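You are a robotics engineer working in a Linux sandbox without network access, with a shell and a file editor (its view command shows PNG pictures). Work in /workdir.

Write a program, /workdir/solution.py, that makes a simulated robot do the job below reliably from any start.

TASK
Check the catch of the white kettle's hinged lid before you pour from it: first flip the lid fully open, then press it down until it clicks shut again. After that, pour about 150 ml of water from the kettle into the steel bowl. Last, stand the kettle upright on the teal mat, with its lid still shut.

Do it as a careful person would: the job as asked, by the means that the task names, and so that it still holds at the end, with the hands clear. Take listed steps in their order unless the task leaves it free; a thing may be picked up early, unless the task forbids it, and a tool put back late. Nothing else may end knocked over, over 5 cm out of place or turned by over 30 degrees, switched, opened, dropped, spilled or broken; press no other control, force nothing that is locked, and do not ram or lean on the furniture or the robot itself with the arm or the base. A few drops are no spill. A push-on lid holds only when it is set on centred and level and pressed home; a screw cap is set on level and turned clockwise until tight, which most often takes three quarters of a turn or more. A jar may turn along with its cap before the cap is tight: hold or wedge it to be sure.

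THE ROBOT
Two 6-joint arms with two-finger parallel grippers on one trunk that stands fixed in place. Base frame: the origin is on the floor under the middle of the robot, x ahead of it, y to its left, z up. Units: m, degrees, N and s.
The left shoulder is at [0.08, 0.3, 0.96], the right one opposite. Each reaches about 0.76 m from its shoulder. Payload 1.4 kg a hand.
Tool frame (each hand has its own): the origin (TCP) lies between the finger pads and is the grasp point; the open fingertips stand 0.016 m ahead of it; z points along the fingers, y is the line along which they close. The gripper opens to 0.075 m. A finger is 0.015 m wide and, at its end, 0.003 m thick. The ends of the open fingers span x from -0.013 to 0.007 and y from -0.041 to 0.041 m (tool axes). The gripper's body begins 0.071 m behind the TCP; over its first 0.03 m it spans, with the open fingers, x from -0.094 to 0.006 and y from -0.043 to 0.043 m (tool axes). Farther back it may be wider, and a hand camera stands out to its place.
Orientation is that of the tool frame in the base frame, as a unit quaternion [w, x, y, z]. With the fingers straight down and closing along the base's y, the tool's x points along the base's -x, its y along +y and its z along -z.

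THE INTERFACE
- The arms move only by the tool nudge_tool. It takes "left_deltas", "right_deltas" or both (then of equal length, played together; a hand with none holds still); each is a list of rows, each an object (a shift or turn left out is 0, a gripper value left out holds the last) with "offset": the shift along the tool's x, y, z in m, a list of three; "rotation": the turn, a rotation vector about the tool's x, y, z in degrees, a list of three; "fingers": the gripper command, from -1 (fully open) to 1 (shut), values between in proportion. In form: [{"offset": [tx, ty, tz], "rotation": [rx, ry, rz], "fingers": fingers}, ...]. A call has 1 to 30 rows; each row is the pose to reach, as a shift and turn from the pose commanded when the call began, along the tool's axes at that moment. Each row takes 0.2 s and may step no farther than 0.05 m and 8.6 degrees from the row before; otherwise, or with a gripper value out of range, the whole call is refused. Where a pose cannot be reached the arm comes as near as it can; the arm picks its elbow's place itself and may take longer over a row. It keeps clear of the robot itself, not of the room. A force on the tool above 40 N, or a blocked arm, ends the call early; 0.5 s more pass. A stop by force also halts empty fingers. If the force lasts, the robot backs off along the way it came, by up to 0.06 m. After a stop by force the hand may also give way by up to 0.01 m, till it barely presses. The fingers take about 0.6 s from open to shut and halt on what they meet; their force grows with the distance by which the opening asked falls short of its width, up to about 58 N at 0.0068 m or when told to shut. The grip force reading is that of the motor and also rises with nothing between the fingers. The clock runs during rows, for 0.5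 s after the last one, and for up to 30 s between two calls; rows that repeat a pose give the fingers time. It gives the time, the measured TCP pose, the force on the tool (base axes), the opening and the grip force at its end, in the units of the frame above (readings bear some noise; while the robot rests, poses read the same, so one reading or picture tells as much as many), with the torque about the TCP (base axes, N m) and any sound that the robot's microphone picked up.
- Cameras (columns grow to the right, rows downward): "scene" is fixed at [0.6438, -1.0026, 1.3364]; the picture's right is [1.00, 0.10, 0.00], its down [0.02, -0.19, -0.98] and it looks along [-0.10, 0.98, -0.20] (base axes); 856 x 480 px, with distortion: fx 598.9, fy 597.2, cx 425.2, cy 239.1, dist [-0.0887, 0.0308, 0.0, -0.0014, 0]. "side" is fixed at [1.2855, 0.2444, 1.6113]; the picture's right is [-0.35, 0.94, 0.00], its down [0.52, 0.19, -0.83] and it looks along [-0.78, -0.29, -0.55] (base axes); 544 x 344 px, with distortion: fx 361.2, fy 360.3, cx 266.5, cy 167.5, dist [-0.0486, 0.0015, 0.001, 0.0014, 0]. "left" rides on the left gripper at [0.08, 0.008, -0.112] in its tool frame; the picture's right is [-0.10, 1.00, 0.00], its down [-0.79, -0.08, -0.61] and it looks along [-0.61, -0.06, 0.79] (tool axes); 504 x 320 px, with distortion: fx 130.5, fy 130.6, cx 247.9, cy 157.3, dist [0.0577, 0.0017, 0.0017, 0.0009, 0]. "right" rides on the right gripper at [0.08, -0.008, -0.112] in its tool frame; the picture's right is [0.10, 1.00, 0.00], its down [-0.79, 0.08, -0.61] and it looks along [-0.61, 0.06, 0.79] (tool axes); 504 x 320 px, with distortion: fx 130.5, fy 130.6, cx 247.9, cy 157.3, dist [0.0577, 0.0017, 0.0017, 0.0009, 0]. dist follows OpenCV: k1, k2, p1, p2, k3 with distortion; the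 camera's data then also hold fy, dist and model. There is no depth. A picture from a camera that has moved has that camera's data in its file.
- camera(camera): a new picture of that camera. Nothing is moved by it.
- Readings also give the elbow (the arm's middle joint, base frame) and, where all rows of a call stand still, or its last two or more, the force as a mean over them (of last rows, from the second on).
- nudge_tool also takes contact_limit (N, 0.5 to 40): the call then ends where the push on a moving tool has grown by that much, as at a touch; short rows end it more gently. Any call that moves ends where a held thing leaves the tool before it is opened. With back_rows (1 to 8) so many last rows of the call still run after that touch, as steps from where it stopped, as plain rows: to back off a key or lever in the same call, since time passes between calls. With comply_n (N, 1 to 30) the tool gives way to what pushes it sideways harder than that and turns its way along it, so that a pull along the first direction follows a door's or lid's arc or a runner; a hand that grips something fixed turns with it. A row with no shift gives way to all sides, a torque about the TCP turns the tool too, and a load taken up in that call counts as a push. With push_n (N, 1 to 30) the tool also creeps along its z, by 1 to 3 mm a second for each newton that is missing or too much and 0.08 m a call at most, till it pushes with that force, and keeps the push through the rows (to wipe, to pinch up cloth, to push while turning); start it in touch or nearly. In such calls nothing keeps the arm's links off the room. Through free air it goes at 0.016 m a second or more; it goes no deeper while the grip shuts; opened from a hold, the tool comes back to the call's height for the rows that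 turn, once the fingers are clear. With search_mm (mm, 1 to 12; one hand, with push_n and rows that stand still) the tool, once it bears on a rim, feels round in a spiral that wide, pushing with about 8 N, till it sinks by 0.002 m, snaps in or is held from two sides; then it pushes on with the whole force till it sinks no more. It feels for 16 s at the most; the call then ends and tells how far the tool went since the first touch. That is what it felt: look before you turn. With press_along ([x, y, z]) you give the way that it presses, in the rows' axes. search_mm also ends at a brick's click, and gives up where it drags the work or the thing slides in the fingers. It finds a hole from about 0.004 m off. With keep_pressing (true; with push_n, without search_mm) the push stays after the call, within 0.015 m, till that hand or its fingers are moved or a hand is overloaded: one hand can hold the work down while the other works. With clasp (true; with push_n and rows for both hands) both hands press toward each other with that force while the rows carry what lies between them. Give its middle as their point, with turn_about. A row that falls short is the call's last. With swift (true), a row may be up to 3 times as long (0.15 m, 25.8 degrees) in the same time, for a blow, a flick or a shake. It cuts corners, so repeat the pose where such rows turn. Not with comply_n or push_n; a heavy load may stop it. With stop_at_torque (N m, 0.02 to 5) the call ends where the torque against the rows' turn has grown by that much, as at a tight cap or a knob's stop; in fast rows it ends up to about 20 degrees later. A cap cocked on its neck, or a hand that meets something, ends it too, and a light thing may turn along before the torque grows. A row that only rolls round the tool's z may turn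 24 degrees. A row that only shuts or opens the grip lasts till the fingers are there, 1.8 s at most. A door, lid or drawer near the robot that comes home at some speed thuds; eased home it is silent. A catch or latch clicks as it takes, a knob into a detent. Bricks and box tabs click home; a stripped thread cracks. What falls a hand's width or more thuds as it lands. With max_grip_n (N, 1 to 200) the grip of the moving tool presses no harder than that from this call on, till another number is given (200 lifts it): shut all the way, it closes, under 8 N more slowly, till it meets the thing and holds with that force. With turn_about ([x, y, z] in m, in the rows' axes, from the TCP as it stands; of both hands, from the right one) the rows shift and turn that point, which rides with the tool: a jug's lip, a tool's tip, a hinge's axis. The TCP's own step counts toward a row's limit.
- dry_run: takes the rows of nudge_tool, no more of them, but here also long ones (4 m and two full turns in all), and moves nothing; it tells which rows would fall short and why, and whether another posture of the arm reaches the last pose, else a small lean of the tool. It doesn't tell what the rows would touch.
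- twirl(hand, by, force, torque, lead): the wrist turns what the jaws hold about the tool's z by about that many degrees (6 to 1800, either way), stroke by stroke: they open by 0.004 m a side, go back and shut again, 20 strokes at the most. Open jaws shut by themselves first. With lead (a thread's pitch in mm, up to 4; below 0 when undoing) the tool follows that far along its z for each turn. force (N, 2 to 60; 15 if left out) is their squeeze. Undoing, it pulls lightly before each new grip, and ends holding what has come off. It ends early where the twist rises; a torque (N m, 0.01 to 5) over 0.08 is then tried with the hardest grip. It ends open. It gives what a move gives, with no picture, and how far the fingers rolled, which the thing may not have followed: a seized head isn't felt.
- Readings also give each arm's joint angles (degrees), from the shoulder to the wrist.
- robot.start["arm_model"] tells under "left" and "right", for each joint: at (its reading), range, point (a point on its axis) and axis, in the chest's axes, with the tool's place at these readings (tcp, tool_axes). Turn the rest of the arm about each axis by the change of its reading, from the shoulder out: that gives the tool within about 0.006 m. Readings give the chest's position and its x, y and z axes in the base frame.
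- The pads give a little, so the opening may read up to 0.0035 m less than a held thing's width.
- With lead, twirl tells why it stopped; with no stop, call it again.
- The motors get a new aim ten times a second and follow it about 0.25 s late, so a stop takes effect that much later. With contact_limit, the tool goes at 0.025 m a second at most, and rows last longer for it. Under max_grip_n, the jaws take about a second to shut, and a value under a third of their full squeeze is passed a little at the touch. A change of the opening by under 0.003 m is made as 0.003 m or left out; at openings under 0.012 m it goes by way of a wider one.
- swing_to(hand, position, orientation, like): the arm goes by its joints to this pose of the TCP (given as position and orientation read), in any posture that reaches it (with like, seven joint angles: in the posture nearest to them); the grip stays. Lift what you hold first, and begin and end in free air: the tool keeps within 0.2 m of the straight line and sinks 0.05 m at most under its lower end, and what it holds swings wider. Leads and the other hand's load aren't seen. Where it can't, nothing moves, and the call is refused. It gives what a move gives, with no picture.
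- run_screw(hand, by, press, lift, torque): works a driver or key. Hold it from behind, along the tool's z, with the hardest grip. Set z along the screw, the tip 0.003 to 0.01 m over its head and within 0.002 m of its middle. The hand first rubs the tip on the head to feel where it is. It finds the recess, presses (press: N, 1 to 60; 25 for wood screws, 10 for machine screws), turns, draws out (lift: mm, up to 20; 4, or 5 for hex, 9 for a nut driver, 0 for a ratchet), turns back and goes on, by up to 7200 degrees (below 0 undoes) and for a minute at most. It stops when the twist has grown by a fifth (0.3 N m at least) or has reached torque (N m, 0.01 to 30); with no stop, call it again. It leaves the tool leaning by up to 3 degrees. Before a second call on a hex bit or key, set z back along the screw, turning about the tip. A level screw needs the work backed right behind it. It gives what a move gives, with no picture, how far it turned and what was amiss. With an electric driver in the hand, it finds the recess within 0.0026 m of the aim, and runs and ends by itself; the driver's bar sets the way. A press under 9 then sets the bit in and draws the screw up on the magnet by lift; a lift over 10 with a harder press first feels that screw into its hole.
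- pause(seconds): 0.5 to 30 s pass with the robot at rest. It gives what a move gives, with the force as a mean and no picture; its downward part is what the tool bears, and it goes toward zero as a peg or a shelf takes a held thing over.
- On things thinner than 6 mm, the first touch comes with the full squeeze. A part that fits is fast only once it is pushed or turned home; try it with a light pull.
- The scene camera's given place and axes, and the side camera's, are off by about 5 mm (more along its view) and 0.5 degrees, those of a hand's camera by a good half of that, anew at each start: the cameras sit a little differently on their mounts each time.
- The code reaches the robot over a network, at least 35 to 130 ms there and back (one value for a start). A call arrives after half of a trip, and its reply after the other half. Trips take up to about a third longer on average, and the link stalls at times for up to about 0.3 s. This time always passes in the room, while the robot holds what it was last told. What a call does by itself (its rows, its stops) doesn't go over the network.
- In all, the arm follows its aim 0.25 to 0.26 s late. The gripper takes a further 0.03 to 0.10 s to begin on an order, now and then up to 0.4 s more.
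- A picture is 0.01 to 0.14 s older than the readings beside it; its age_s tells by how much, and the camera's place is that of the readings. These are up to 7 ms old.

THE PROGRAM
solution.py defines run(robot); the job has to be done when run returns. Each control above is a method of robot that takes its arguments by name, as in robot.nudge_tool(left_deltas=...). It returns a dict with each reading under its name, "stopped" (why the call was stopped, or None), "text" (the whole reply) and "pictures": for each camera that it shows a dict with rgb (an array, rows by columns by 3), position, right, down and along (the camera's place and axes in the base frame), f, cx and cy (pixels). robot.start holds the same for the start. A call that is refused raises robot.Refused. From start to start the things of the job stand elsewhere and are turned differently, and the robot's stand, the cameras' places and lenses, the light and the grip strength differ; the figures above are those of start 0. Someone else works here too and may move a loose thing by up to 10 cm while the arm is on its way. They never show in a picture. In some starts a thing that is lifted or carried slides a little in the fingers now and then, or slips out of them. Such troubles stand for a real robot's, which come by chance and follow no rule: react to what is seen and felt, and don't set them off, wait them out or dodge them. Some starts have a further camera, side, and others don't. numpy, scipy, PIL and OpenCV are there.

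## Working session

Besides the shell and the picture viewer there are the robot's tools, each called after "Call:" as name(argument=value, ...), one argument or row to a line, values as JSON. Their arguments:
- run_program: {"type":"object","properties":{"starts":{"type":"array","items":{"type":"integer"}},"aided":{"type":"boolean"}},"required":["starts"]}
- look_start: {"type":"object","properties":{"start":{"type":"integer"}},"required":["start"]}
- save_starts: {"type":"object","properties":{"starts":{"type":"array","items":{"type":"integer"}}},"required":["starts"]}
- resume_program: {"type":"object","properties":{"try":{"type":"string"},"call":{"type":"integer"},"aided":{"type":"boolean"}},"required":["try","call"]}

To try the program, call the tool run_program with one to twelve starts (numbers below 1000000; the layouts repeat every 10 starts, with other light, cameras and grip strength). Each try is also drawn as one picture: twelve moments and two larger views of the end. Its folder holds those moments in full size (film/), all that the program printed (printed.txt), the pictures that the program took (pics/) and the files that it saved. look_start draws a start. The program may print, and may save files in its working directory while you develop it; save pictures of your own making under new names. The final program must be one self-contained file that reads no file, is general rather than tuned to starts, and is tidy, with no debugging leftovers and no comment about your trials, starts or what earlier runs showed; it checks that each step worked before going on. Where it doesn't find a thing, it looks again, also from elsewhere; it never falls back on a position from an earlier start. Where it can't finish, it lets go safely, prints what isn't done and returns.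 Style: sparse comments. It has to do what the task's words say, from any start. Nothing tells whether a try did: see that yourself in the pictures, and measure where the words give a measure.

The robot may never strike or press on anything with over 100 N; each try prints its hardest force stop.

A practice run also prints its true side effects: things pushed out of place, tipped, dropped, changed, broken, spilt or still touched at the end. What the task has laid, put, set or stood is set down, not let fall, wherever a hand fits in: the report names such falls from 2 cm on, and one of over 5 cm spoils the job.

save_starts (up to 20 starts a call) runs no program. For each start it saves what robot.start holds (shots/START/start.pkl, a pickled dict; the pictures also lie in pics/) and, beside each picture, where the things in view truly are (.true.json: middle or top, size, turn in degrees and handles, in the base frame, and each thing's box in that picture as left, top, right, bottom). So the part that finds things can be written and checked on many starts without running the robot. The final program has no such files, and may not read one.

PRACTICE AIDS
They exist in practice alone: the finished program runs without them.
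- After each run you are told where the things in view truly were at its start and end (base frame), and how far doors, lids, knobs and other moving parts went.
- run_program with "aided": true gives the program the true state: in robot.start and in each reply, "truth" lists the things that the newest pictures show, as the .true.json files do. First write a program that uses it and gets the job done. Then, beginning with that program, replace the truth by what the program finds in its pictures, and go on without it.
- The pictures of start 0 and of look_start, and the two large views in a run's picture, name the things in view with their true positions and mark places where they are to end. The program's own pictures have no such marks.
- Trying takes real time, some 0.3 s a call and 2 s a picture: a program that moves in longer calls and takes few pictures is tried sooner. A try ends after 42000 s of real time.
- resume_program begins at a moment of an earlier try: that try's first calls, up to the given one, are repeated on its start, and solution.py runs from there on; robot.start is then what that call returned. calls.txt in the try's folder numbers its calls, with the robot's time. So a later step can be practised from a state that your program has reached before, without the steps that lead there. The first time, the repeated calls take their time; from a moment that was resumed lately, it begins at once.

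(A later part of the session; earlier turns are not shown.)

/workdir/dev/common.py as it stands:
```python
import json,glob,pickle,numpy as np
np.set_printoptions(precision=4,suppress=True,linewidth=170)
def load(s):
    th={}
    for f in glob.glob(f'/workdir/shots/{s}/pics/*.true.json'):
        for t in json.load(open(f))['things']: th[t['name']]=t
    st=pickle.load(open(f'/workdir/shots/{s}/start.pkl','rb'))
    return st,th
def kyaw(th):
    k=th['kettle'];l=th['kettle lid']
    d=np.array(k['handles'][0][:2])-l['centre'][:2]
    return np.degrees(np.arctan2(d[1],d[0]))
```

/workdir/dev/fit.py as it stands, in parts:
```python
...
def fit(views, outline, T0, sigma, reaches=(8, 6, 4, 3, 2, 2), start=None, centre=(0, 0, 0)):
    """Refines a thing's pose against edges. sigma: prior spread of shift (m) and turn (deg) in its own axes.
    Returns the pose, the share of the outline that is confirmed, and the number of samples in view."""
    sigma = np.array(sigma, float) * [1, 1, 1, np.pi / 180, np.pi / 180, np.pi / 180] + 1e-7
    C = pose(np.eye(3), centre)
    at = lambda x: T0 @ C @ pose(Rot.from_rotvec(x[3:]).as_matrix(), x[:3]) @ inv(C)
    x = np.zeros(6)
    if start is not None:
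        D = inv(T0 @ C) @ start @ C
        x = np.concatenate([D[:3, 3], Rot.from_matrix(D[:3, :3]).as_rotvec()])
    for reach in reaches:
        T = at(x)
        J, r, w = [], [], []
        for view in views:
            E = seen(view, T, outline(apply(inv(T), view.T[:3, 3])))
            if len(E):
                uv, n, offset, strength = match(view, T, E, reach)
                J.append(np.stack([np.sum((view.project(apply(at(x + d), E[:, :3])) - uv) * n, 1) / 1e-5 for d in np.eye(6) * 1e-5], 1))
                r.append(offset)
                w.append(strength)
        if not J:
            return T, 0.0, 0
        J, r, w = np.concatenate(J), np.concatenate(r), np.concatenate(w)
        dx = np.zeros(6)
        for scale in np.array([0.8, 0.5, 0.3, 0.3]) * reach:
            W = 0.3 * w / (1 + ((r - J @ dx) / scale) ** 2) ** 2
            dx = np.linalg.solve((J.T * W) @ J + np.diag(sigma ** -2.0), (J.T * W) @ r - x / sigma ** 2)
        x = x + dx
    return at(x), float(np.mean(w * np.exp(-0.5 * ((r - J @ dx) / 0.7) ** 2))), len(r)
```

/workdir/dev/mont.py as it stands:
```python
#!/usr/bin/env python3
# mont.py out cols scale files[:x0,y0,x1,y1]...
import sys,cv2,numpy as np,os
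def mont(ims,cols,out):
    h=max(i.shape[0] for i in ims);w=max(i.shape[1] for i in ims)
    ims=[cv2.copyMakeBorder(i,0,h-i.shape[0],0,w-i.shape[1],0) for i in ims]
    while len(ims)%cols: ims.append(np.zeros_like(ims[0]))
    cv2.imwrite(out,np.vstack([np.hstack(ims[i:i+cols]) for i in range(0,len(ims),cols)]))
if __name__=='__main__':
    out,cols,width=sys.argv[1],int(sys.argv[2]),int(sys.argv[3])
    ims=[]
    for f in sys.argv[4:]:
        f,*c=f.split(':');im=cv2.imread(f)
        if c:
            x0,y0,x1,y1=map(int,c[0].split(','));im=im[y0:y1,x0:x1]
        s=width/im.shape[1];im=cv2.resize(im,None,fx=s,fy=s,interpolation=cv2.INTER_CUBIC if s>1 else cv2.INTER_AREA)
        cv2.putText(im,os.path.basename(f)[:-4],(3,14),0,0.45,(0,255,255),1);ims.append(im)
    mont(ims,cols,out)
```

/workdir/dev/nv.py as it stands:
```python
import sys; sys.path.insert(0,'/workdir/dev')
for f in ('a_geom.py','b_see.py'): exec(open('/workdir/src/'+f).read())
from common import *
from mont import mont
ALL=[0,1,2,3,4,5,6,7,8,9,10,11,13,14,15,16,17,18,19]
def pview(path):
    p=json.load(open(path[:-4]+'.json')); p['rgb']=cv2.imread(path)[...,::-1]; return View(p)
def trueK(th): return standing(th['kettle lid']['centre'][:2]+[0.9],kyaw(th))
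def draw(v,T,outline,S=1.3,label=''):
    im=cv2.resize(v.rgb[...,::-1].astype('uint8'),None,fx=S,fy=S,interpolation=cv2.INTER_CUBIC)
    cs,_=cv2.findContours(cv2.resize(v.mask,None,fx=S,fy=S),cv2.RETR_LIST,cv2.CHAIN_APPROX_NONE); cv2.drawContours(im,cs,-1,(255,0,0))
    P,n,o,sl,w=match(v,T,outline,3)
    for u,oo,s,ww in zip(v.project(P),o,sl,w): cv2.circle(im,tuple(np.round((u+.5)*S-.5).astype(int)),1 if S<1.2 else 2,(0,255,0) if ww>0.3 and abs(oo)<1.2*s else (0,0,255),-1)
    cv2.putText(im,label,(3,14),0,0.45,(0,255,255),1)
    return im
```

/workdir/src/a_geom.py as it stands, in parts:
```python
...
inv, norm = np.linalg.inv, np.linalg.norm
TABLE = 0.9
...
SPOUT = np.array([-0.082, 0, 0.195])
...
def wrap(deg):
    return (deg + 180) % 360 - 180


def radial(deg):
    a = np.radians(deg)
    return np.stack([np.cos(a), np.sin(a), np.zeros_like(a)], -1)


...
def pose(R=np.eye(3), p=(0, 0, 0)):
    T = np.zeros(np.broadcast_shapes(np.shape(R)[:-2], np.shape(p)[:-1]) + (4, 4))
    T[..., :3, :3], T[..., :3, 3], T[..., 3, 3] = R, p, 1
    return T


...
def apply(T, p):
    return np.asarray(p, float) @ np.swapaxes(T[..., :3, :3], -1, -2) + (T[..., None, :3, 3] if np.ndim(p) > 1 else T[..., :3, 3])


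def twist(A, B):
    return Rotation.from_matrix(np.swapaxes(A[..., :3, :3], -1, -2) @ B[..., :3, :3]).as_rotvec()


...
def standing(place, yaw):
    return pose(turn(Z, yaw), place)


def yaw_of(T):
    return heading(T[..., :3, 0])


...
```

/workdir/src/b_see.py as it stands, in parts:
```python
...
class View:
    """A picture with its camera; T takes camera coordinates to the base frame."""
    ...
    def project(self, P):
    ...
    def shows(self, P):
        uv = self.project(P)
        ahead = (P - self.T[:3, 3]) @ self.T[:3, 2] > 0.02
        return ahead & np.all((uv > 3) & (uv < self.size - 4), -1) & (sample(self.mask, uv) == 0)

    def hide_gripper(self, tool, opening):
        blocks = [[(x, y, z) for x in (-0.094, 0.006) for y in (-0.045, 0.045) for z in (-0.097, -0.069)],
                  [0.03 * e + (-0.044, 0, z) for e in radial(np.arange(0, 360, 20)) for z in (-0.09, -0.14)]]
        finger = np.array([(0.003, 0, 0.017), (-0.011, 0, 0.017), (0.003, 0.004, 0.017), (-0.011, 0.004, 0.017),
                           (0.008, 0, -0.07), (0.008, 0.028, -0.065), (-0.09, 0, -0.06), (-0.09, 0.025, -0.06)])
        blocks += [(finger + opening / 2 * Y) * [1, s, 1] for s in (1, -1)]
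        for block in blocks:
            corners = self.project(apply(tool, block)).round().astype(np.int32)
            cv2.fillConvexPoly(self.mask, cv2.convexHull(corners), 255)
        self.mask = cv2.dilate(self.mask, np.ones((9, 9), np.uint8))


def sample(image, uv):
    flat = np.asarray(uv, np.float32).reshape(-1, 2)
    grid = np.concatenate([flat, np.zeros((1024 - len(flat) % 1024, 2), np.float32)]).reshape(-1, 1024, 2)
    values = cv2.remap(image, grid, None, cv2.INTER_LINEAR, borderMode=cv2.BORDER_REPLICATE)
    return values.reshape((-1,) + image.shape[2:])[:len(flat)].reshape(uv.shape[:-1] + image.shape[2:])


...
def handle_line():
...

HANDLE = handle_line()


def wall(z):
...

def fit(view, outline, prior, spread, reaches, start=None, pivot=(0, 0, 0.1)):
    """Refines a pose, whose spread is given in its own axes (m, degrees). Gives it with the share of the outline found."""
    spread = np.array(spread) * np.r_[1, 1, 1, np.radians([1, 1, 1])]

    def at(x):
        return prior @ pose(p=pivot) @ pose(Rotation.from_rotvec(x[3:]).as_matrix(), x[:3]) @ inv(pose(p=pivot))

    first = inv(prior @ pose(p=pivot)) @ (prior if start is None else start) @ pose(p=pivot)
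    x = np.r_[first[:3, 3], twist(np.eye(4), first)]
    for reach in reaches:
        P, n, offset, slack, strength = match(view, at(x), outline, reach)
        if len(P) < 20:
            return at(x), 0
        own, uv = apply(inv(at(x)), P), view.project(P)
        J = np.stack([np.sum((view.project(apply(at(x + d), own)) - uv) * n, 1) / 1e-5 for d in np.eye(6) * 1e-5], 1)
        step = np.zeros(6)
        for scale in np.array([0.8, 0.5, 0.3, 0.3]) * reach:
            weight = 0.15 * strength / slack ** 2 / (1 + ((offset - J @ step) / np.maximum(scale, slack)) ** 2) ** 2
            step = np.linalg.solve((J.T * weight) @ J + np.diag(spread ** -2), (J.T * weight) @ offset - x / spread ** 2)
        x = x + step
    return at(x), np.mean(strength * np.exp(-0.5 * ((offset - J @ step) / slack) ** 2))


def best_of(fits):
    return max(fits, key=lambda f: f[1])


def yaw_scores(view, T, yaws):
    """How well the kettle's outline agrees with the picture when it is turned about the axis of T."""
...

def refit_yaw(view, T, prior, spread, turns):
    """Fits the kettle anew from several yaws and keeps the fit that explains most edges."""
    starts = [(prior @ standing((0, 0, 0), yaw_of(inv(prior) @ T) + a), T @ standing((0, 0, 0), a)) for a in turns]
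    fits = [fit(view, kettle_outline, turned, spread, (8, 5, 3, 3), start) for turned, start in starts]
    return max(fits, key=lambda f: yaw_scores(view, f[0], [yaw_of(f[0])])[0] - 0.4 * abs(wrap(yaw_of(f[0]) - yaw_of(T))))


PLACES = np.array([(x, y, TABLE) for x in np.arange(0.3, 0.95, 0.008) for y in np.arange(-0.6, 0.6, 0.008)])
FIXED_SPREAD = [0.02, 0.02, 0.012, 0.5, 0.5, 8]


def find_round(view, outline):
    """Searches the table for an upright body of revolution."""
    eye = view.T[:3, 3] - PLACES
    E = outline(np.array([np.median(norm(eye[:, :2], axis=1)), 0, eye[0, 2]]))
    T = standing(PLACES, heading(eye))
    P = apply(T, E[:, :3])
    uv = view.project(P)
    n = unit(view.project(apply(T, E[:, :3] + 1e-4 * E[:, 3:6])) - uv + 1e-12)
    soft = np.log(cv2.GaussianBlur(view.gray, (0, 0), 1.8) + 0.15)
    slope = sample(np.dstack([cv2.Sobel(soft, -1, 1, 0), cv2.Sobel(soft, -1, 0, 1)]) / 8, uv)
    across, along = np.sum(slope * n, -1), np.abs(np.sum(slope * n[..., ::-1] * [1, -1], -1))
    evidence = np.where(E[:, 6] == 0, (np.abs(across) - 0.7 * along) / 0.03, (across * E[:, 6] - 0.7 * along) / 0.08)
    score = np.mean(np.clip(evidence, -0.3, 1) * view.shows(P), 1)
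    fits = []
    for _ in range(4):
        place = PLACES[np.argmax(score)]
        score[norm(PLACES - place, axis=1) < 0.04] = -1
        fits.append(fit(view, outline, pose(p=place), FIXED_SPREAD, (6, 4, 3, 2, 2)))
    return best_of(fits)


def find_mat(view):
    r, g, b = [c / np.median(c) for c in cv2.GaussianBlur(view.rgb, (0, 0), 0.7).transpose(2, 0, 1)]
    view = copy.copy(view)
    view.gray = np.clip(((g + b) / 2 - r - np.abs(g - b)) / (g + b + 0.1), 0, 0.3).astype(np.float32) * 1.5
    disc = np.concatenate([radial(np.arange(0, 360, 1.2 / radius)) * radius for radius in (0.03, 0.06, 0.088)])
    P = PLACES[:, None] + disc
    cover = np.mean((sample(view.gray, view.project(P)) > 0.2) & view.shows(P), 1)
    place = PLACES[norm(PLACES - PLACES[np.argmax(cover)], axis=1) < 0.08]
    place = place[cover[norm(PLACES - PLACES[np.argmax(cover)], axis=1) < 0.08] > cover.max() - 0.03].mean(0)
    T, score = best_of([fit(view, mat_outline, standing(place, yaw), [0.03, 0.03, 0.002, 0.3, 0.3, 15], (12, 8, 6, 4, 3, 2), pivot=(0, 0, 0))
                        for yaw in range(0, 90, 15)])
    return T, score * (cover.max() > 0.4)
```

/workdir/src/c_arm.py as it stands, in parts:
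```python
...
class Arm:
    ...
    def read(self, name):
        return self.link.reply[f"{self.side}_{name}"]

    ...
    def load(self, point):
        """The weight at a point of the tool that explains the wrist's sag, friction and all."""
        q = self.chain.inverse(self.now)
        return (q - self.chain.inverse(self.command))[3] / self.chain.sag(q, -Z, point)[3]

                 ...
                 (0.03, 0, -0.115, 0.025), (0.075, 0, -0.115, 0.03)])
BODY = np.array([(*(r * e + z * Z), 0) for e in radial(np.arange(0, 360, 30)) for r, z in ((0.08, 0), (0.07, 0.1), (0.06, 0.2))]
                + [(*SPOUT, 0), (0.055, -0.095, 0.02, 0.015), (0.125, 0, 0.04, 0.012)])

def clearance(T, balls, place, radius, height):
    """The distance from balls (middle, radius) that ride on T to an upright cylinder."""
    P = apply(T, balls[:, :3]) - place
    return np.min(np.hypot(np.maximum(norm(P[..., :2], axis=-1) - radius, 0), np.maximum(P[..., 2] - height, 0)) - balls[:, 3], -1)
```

```bash
cd /workdir; python3 - <<'EOF'
p='src/b_see.py'; s=open(p).read()
a=s.index("def refit_yaw"); b=s.index("PLACES = np")
s=s[:a]+'''def find_near(view, K):
    """Finds the kettle in a hand camera's picture, searching ever farther round where it is expected."""
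    T, score = fit(view, kettle_outline, K, HAND_SPREAD, (6, 4, 3, 3, 3))
    for size, reaches in ((0.011, (12, 8, 6, 4, 3, 3)), (0.024, (24, 16, 12, 8, 6, 4, 3, 3))):
        if score < 0.66:
            T, score = best_of([(T, score)] + [fit(view, kettle_outline, K @ pose(p=size * d), HAND_SPREAD, reaches) for d in CORNERS])
    fits = [fit(view, kettle_outline, T @ standing((0, 0, 0), a), HAND_SPREAD, (8, 5, 3, 3)) for a in range(-18, 19, 6)]
    return max(fits, key=lambda f: yaw_scores(view, f[0], [yaw_of(f[0])])[0] - 0.4 * abs(wrap(yaw_of(f[0]) - yaw_of(T))))


'''+s[b:]
a=s.index("PLACES = np"); b=s.index("def find_round")
consts='''PLACES = np.array([(x, y, TABLE) for x in np.arange(0.3, 0.95, 0.008) for y in np.arange(-0.6, 0.6, 0.008)])
CORNERS = np.array([(0, 0, 0)] + [(x, y, z) for x in (-1, 1) for y in (-1, 1) for z in (-1, 1)])
FIXED_SPREAD = [0.02, 0.02, 0.012, 0.5, 0.5, 8]
HAND_SPREAD = [0.015, 0.015, 0.015, 3, 3, 4]


'''
s=s[:a]+s[b:]
s=s.replace("def find_near",consts+"def find_near")
s=s.replace("reaches, start=None, pivot","reaches, pivot").replace("""    first = inv(prior @ pose(p=pivot)) @ (prior if start is None else start) @ pose(p=pivot)
    x = np.r_[first[:3, 3], twist(np.eye(4), first)]
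""","    x = np.zeros(6)\n")
s=s.replace("""        for block in blocks:
            corners = self.project(apply(tool, block)).round().astype(np.int32)
            cv2.fillConvexPoly(self.mask, cv2.convexHull(corners), 255)
        self.mask = cv2.dilate(self.mask, np.ones((9, 9), np.uint8))
""","""        for block in blocks:
            self.hide(apply(tool, block))
""")
s=s.replace("    def hide_gripper(","""    def hide(self, P):
        hull = cv2.convexHull(self.project(P).round().astype(np.int32))
        cv2.fillConvexPoly(self.mask, hull, 255)
        cv2.polylines(self.mask, [hull], True, 255, 8)

    def hide_gripper(""")
s=s.replace('''def find_round(view, outline):
    """Searches the table for an upright body of revolution."""
''','''def find_round(view, outline, last=None):
    """Searches the table for an upright body of revolution, unless it still stands about where it was last."""
    if last is not None:
        T, score = fit(view, outline, pose(p=last), FIXED_SPREAD, (12, 8, 6, 4, 3, 2))
        if score > 0.5:
            return T, score
''')
a=s.index("def find_mat(view)")
s=s[:a]+'''def find_mat(view, kettle):
    r, g, b = [c / np.median(c) for c in cv2.GaussianBlur(view.rgb, (0, 0), 0.7).transpose(2, 0, 1)]
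    view = copy.deepcopy(view)
    view.gray = np.clip(((g + b) / 2 - r - np.abs(g - b)) / (g + b + 0.1), 0, 0.3).astype(np.float32) * 1.5
    view.hide(apply(kettle, BODY[:36, :3]))
    teal = ((sample(view.gray, view.project(PLACES)) > 0.2) & view.shows(PLACES)).reshape(-1, 150).astype(np.float32)
    if teal.sum() < 12:
        return np.eye(4), 0
    near = PLACES[(teal.ravel() > 0) & (norm(PLACES - PLACES[np.argmax(cv2.blur(teal, (23, 23)))], axis=1) < 0.2)]
    starts = [standing(np.r_[centre, TABLE], yaw) for yaw in range(0, 90, 15)
              for centre in (near[:, :2].mean(0), cv2.minEnclosingCircle(near[:, :2].astype(np.float32))[0])]
    return best_of([fit(view, mat_outline, T, [0.03, 0.03, 0.002, 0.3, 0.3, 15], (12, 8, 6, 4, 3, 2), (0, 0, 0)) for T in starts])
'''
open(p,'w').write(s)
EOF
cat > dev/t_mat.py <<'EOF'
import sys; sys.path.insert(0,'/workdir/dev')
from nv import *
exec(open('/workdir/src/c_arm.py').read())
import time
ims=[]
for s in ALL:
    st,th=load(s); out=[]
    for c in ('scene','side'):
        v=View(st['pictures'][c]); T,sc=find_round(v,bowl_outline); v.T[2,3]-=T[2,3]-TABLE
        t=time.time(); T,sc=find_mat(v,trueK(th)); out.append(f"{np.round((T[:2,3]-th['silicone mat']['centre'][:2])*1000)} {sc:.2f} {time.time()-t:.1f}s")
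    print(s,out)
import glob
for run,K,m in (('023_start2',standing((.713,.138,.906),-159),(.713,.143)),('023_start4',standing((.708,-.055,.906),124),(.7,-.058))):
    for c in ('scene','side'):
        f=sorted(glob.glob(f'runs/{run}/pics/*_{c}.png'))
        v=pview(f[0]); dz=find_round(v,bowl_outline)[0][2,3]-TABLE
        for ff in f[-4],f[-1]:
            v=pview(ff); v.T[2,3]-=dz; T,sc=find_mat(v,K); print(run,c,np.round((T[:2,3]-m)*1000),round(sc,2))
        v.hide(apply(K,BODY[:36,:3])); ims.append(draw(v,T,mat_outline,1))
mont(ims,2,'/tmp/o.png')
EOF
python3 dev/t_mat.py
```

```text
Traceback (most recent call last):
  File "/workdir/dev/t_mat.py", line 10, in <module>
    t=time.time(); T,sc=find_mat(v,trueK(th)); out.append(f"{np.round((T[:2,3]-th['silicone mat']['centre'][:2])*1000)} {sc:.2f} {time.time()-t:.1f}s")
                        ~~~~~~~~^^^^^^^^^^^^^
  File "<string>", line 260, in find_mat
NameError: name 'BODY' is not defined
```

View /tmp/o.png

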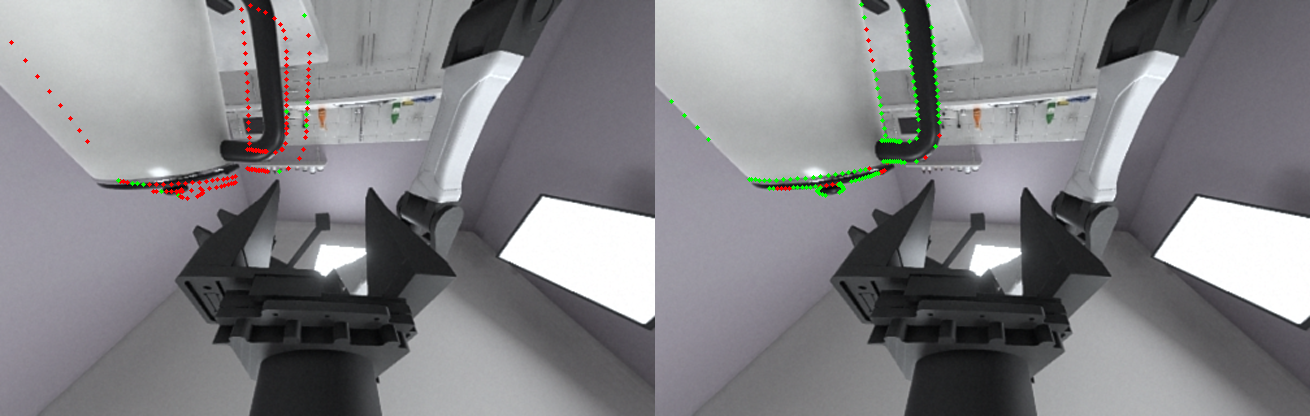

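```bash
cd /workdir; python3 - <<'EOF'
p='src/c_arm.py'; s=open(p).read()
a=s.index("BODY = np"); b=s.index("def clearance")
s=s[:a]+'''BODY = np.concatenate([np.column_stack([SHELL, np.zeros(len(SHELL))]), [(*SPOUT, 0), (0.055, -0.095, 0.02, 0.015), (0.125, 0, 0.04, 0.012)]])


'''+s[b:]
open(p,'w').write(s)
p='src/b_see.py'; s=open(p).read()
s=s.replace("BODY[:36, :3]","SHELL").replace("HANDLE = handle_line()\n","HANDLE = handle_line()\nSHELL = np.array([r * e + z * Z for e in radial(np.arange(0, 360, 30)) for r, z in ((0.08, 0), (0.07, 0.1), (0.06, 0.2))])\n")
open(p,'w').write(s)
EOF
sed -i 's/BODY\[:36,:3\]/SHELL/' dev/t_mat.py; python3 dev/t_mat.py
```

```text
0 ['[-13.  -1.] 0.78 0.1s', '[-6. -0.] 0.83 0.2s']
1 ['[2. 9.] 0.52 0.1s', '[-1. -0.] 0.91 0.1s']
2 ['[-0.  1.] 0.59 0.1s', '[1. 3.] 0.86 0.1s']
3 ['[11. -4.] 0.35 0.1s', '[ 0. -5.] 0.98 0.1s']
4 ['[-10.   2.] 0.53 0.1s', '[-1.  1.] 0.81 0.1s']
5 ['[-7. -3.] 0.77 0.1s', '[7. 2.] 0.94 0.1s']
6 ['[-13.   1.] 0.65 0.1s', '[  8. -10.] 0.87 0.1s']
7 ['[ 7. -0.] 0.76 0.1s', '[-1. -8.] 0.62 0.1s']
8 ['[-0. -4.] 0.85 0.1s', '[  4. -11.] 0.88 0.1s']
9 ['[5. 4.] 0.67 0.1s', '[ 0. -0.] 0.75 0.1s']
10 ['[ 9. -8.] 0.78 0.1s', '[-1. -4.] 0.76 0.1s']
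11 ['[2. 1.] 0.56 0.1s', '[ 1. 10.] 0.91 0.1s']
13 ['[ 0. -1.] 0.71 0.1s', '[2. 4.] 0.60 0.1s']
14 ['[-2.  7.] 0.80 0.1s', '[8. 6.] 0.76 0.1s']
15 ['[-6. -3.] 0.76 0.1s', '[-2. -2.] 0.77 0.1s']
16 ['[ -2. -10.] 0.59 0.1s', '[ 3. -1.] 0.88 0.1s']
17 ['[-10. -10.] 0.83 0.1s', '[ 3. -8.] 0.76 0.1s']
18 ['[-1.  5.] 0.74 0.1s', '[-10.   1.] 0.72 0.1s']
19 ['[4. 0.] 0.58 0.1s', '[-1.  1.] 0.92 0.1s']
023_start2 scene [-1. -0.] 0.8
023_start2 scene [-1. -0.] 0.81
023_start2 side [0. 3.] 0.87
023_start2 side [1. 3.] 0.88
023_start4 scene [-11.   4.] 0.85
023_start4 scene [-1. -3.] 0.76
023_start4 side [1. 1.] 0.55
023_start4 side [1. 1.] 0.56
```

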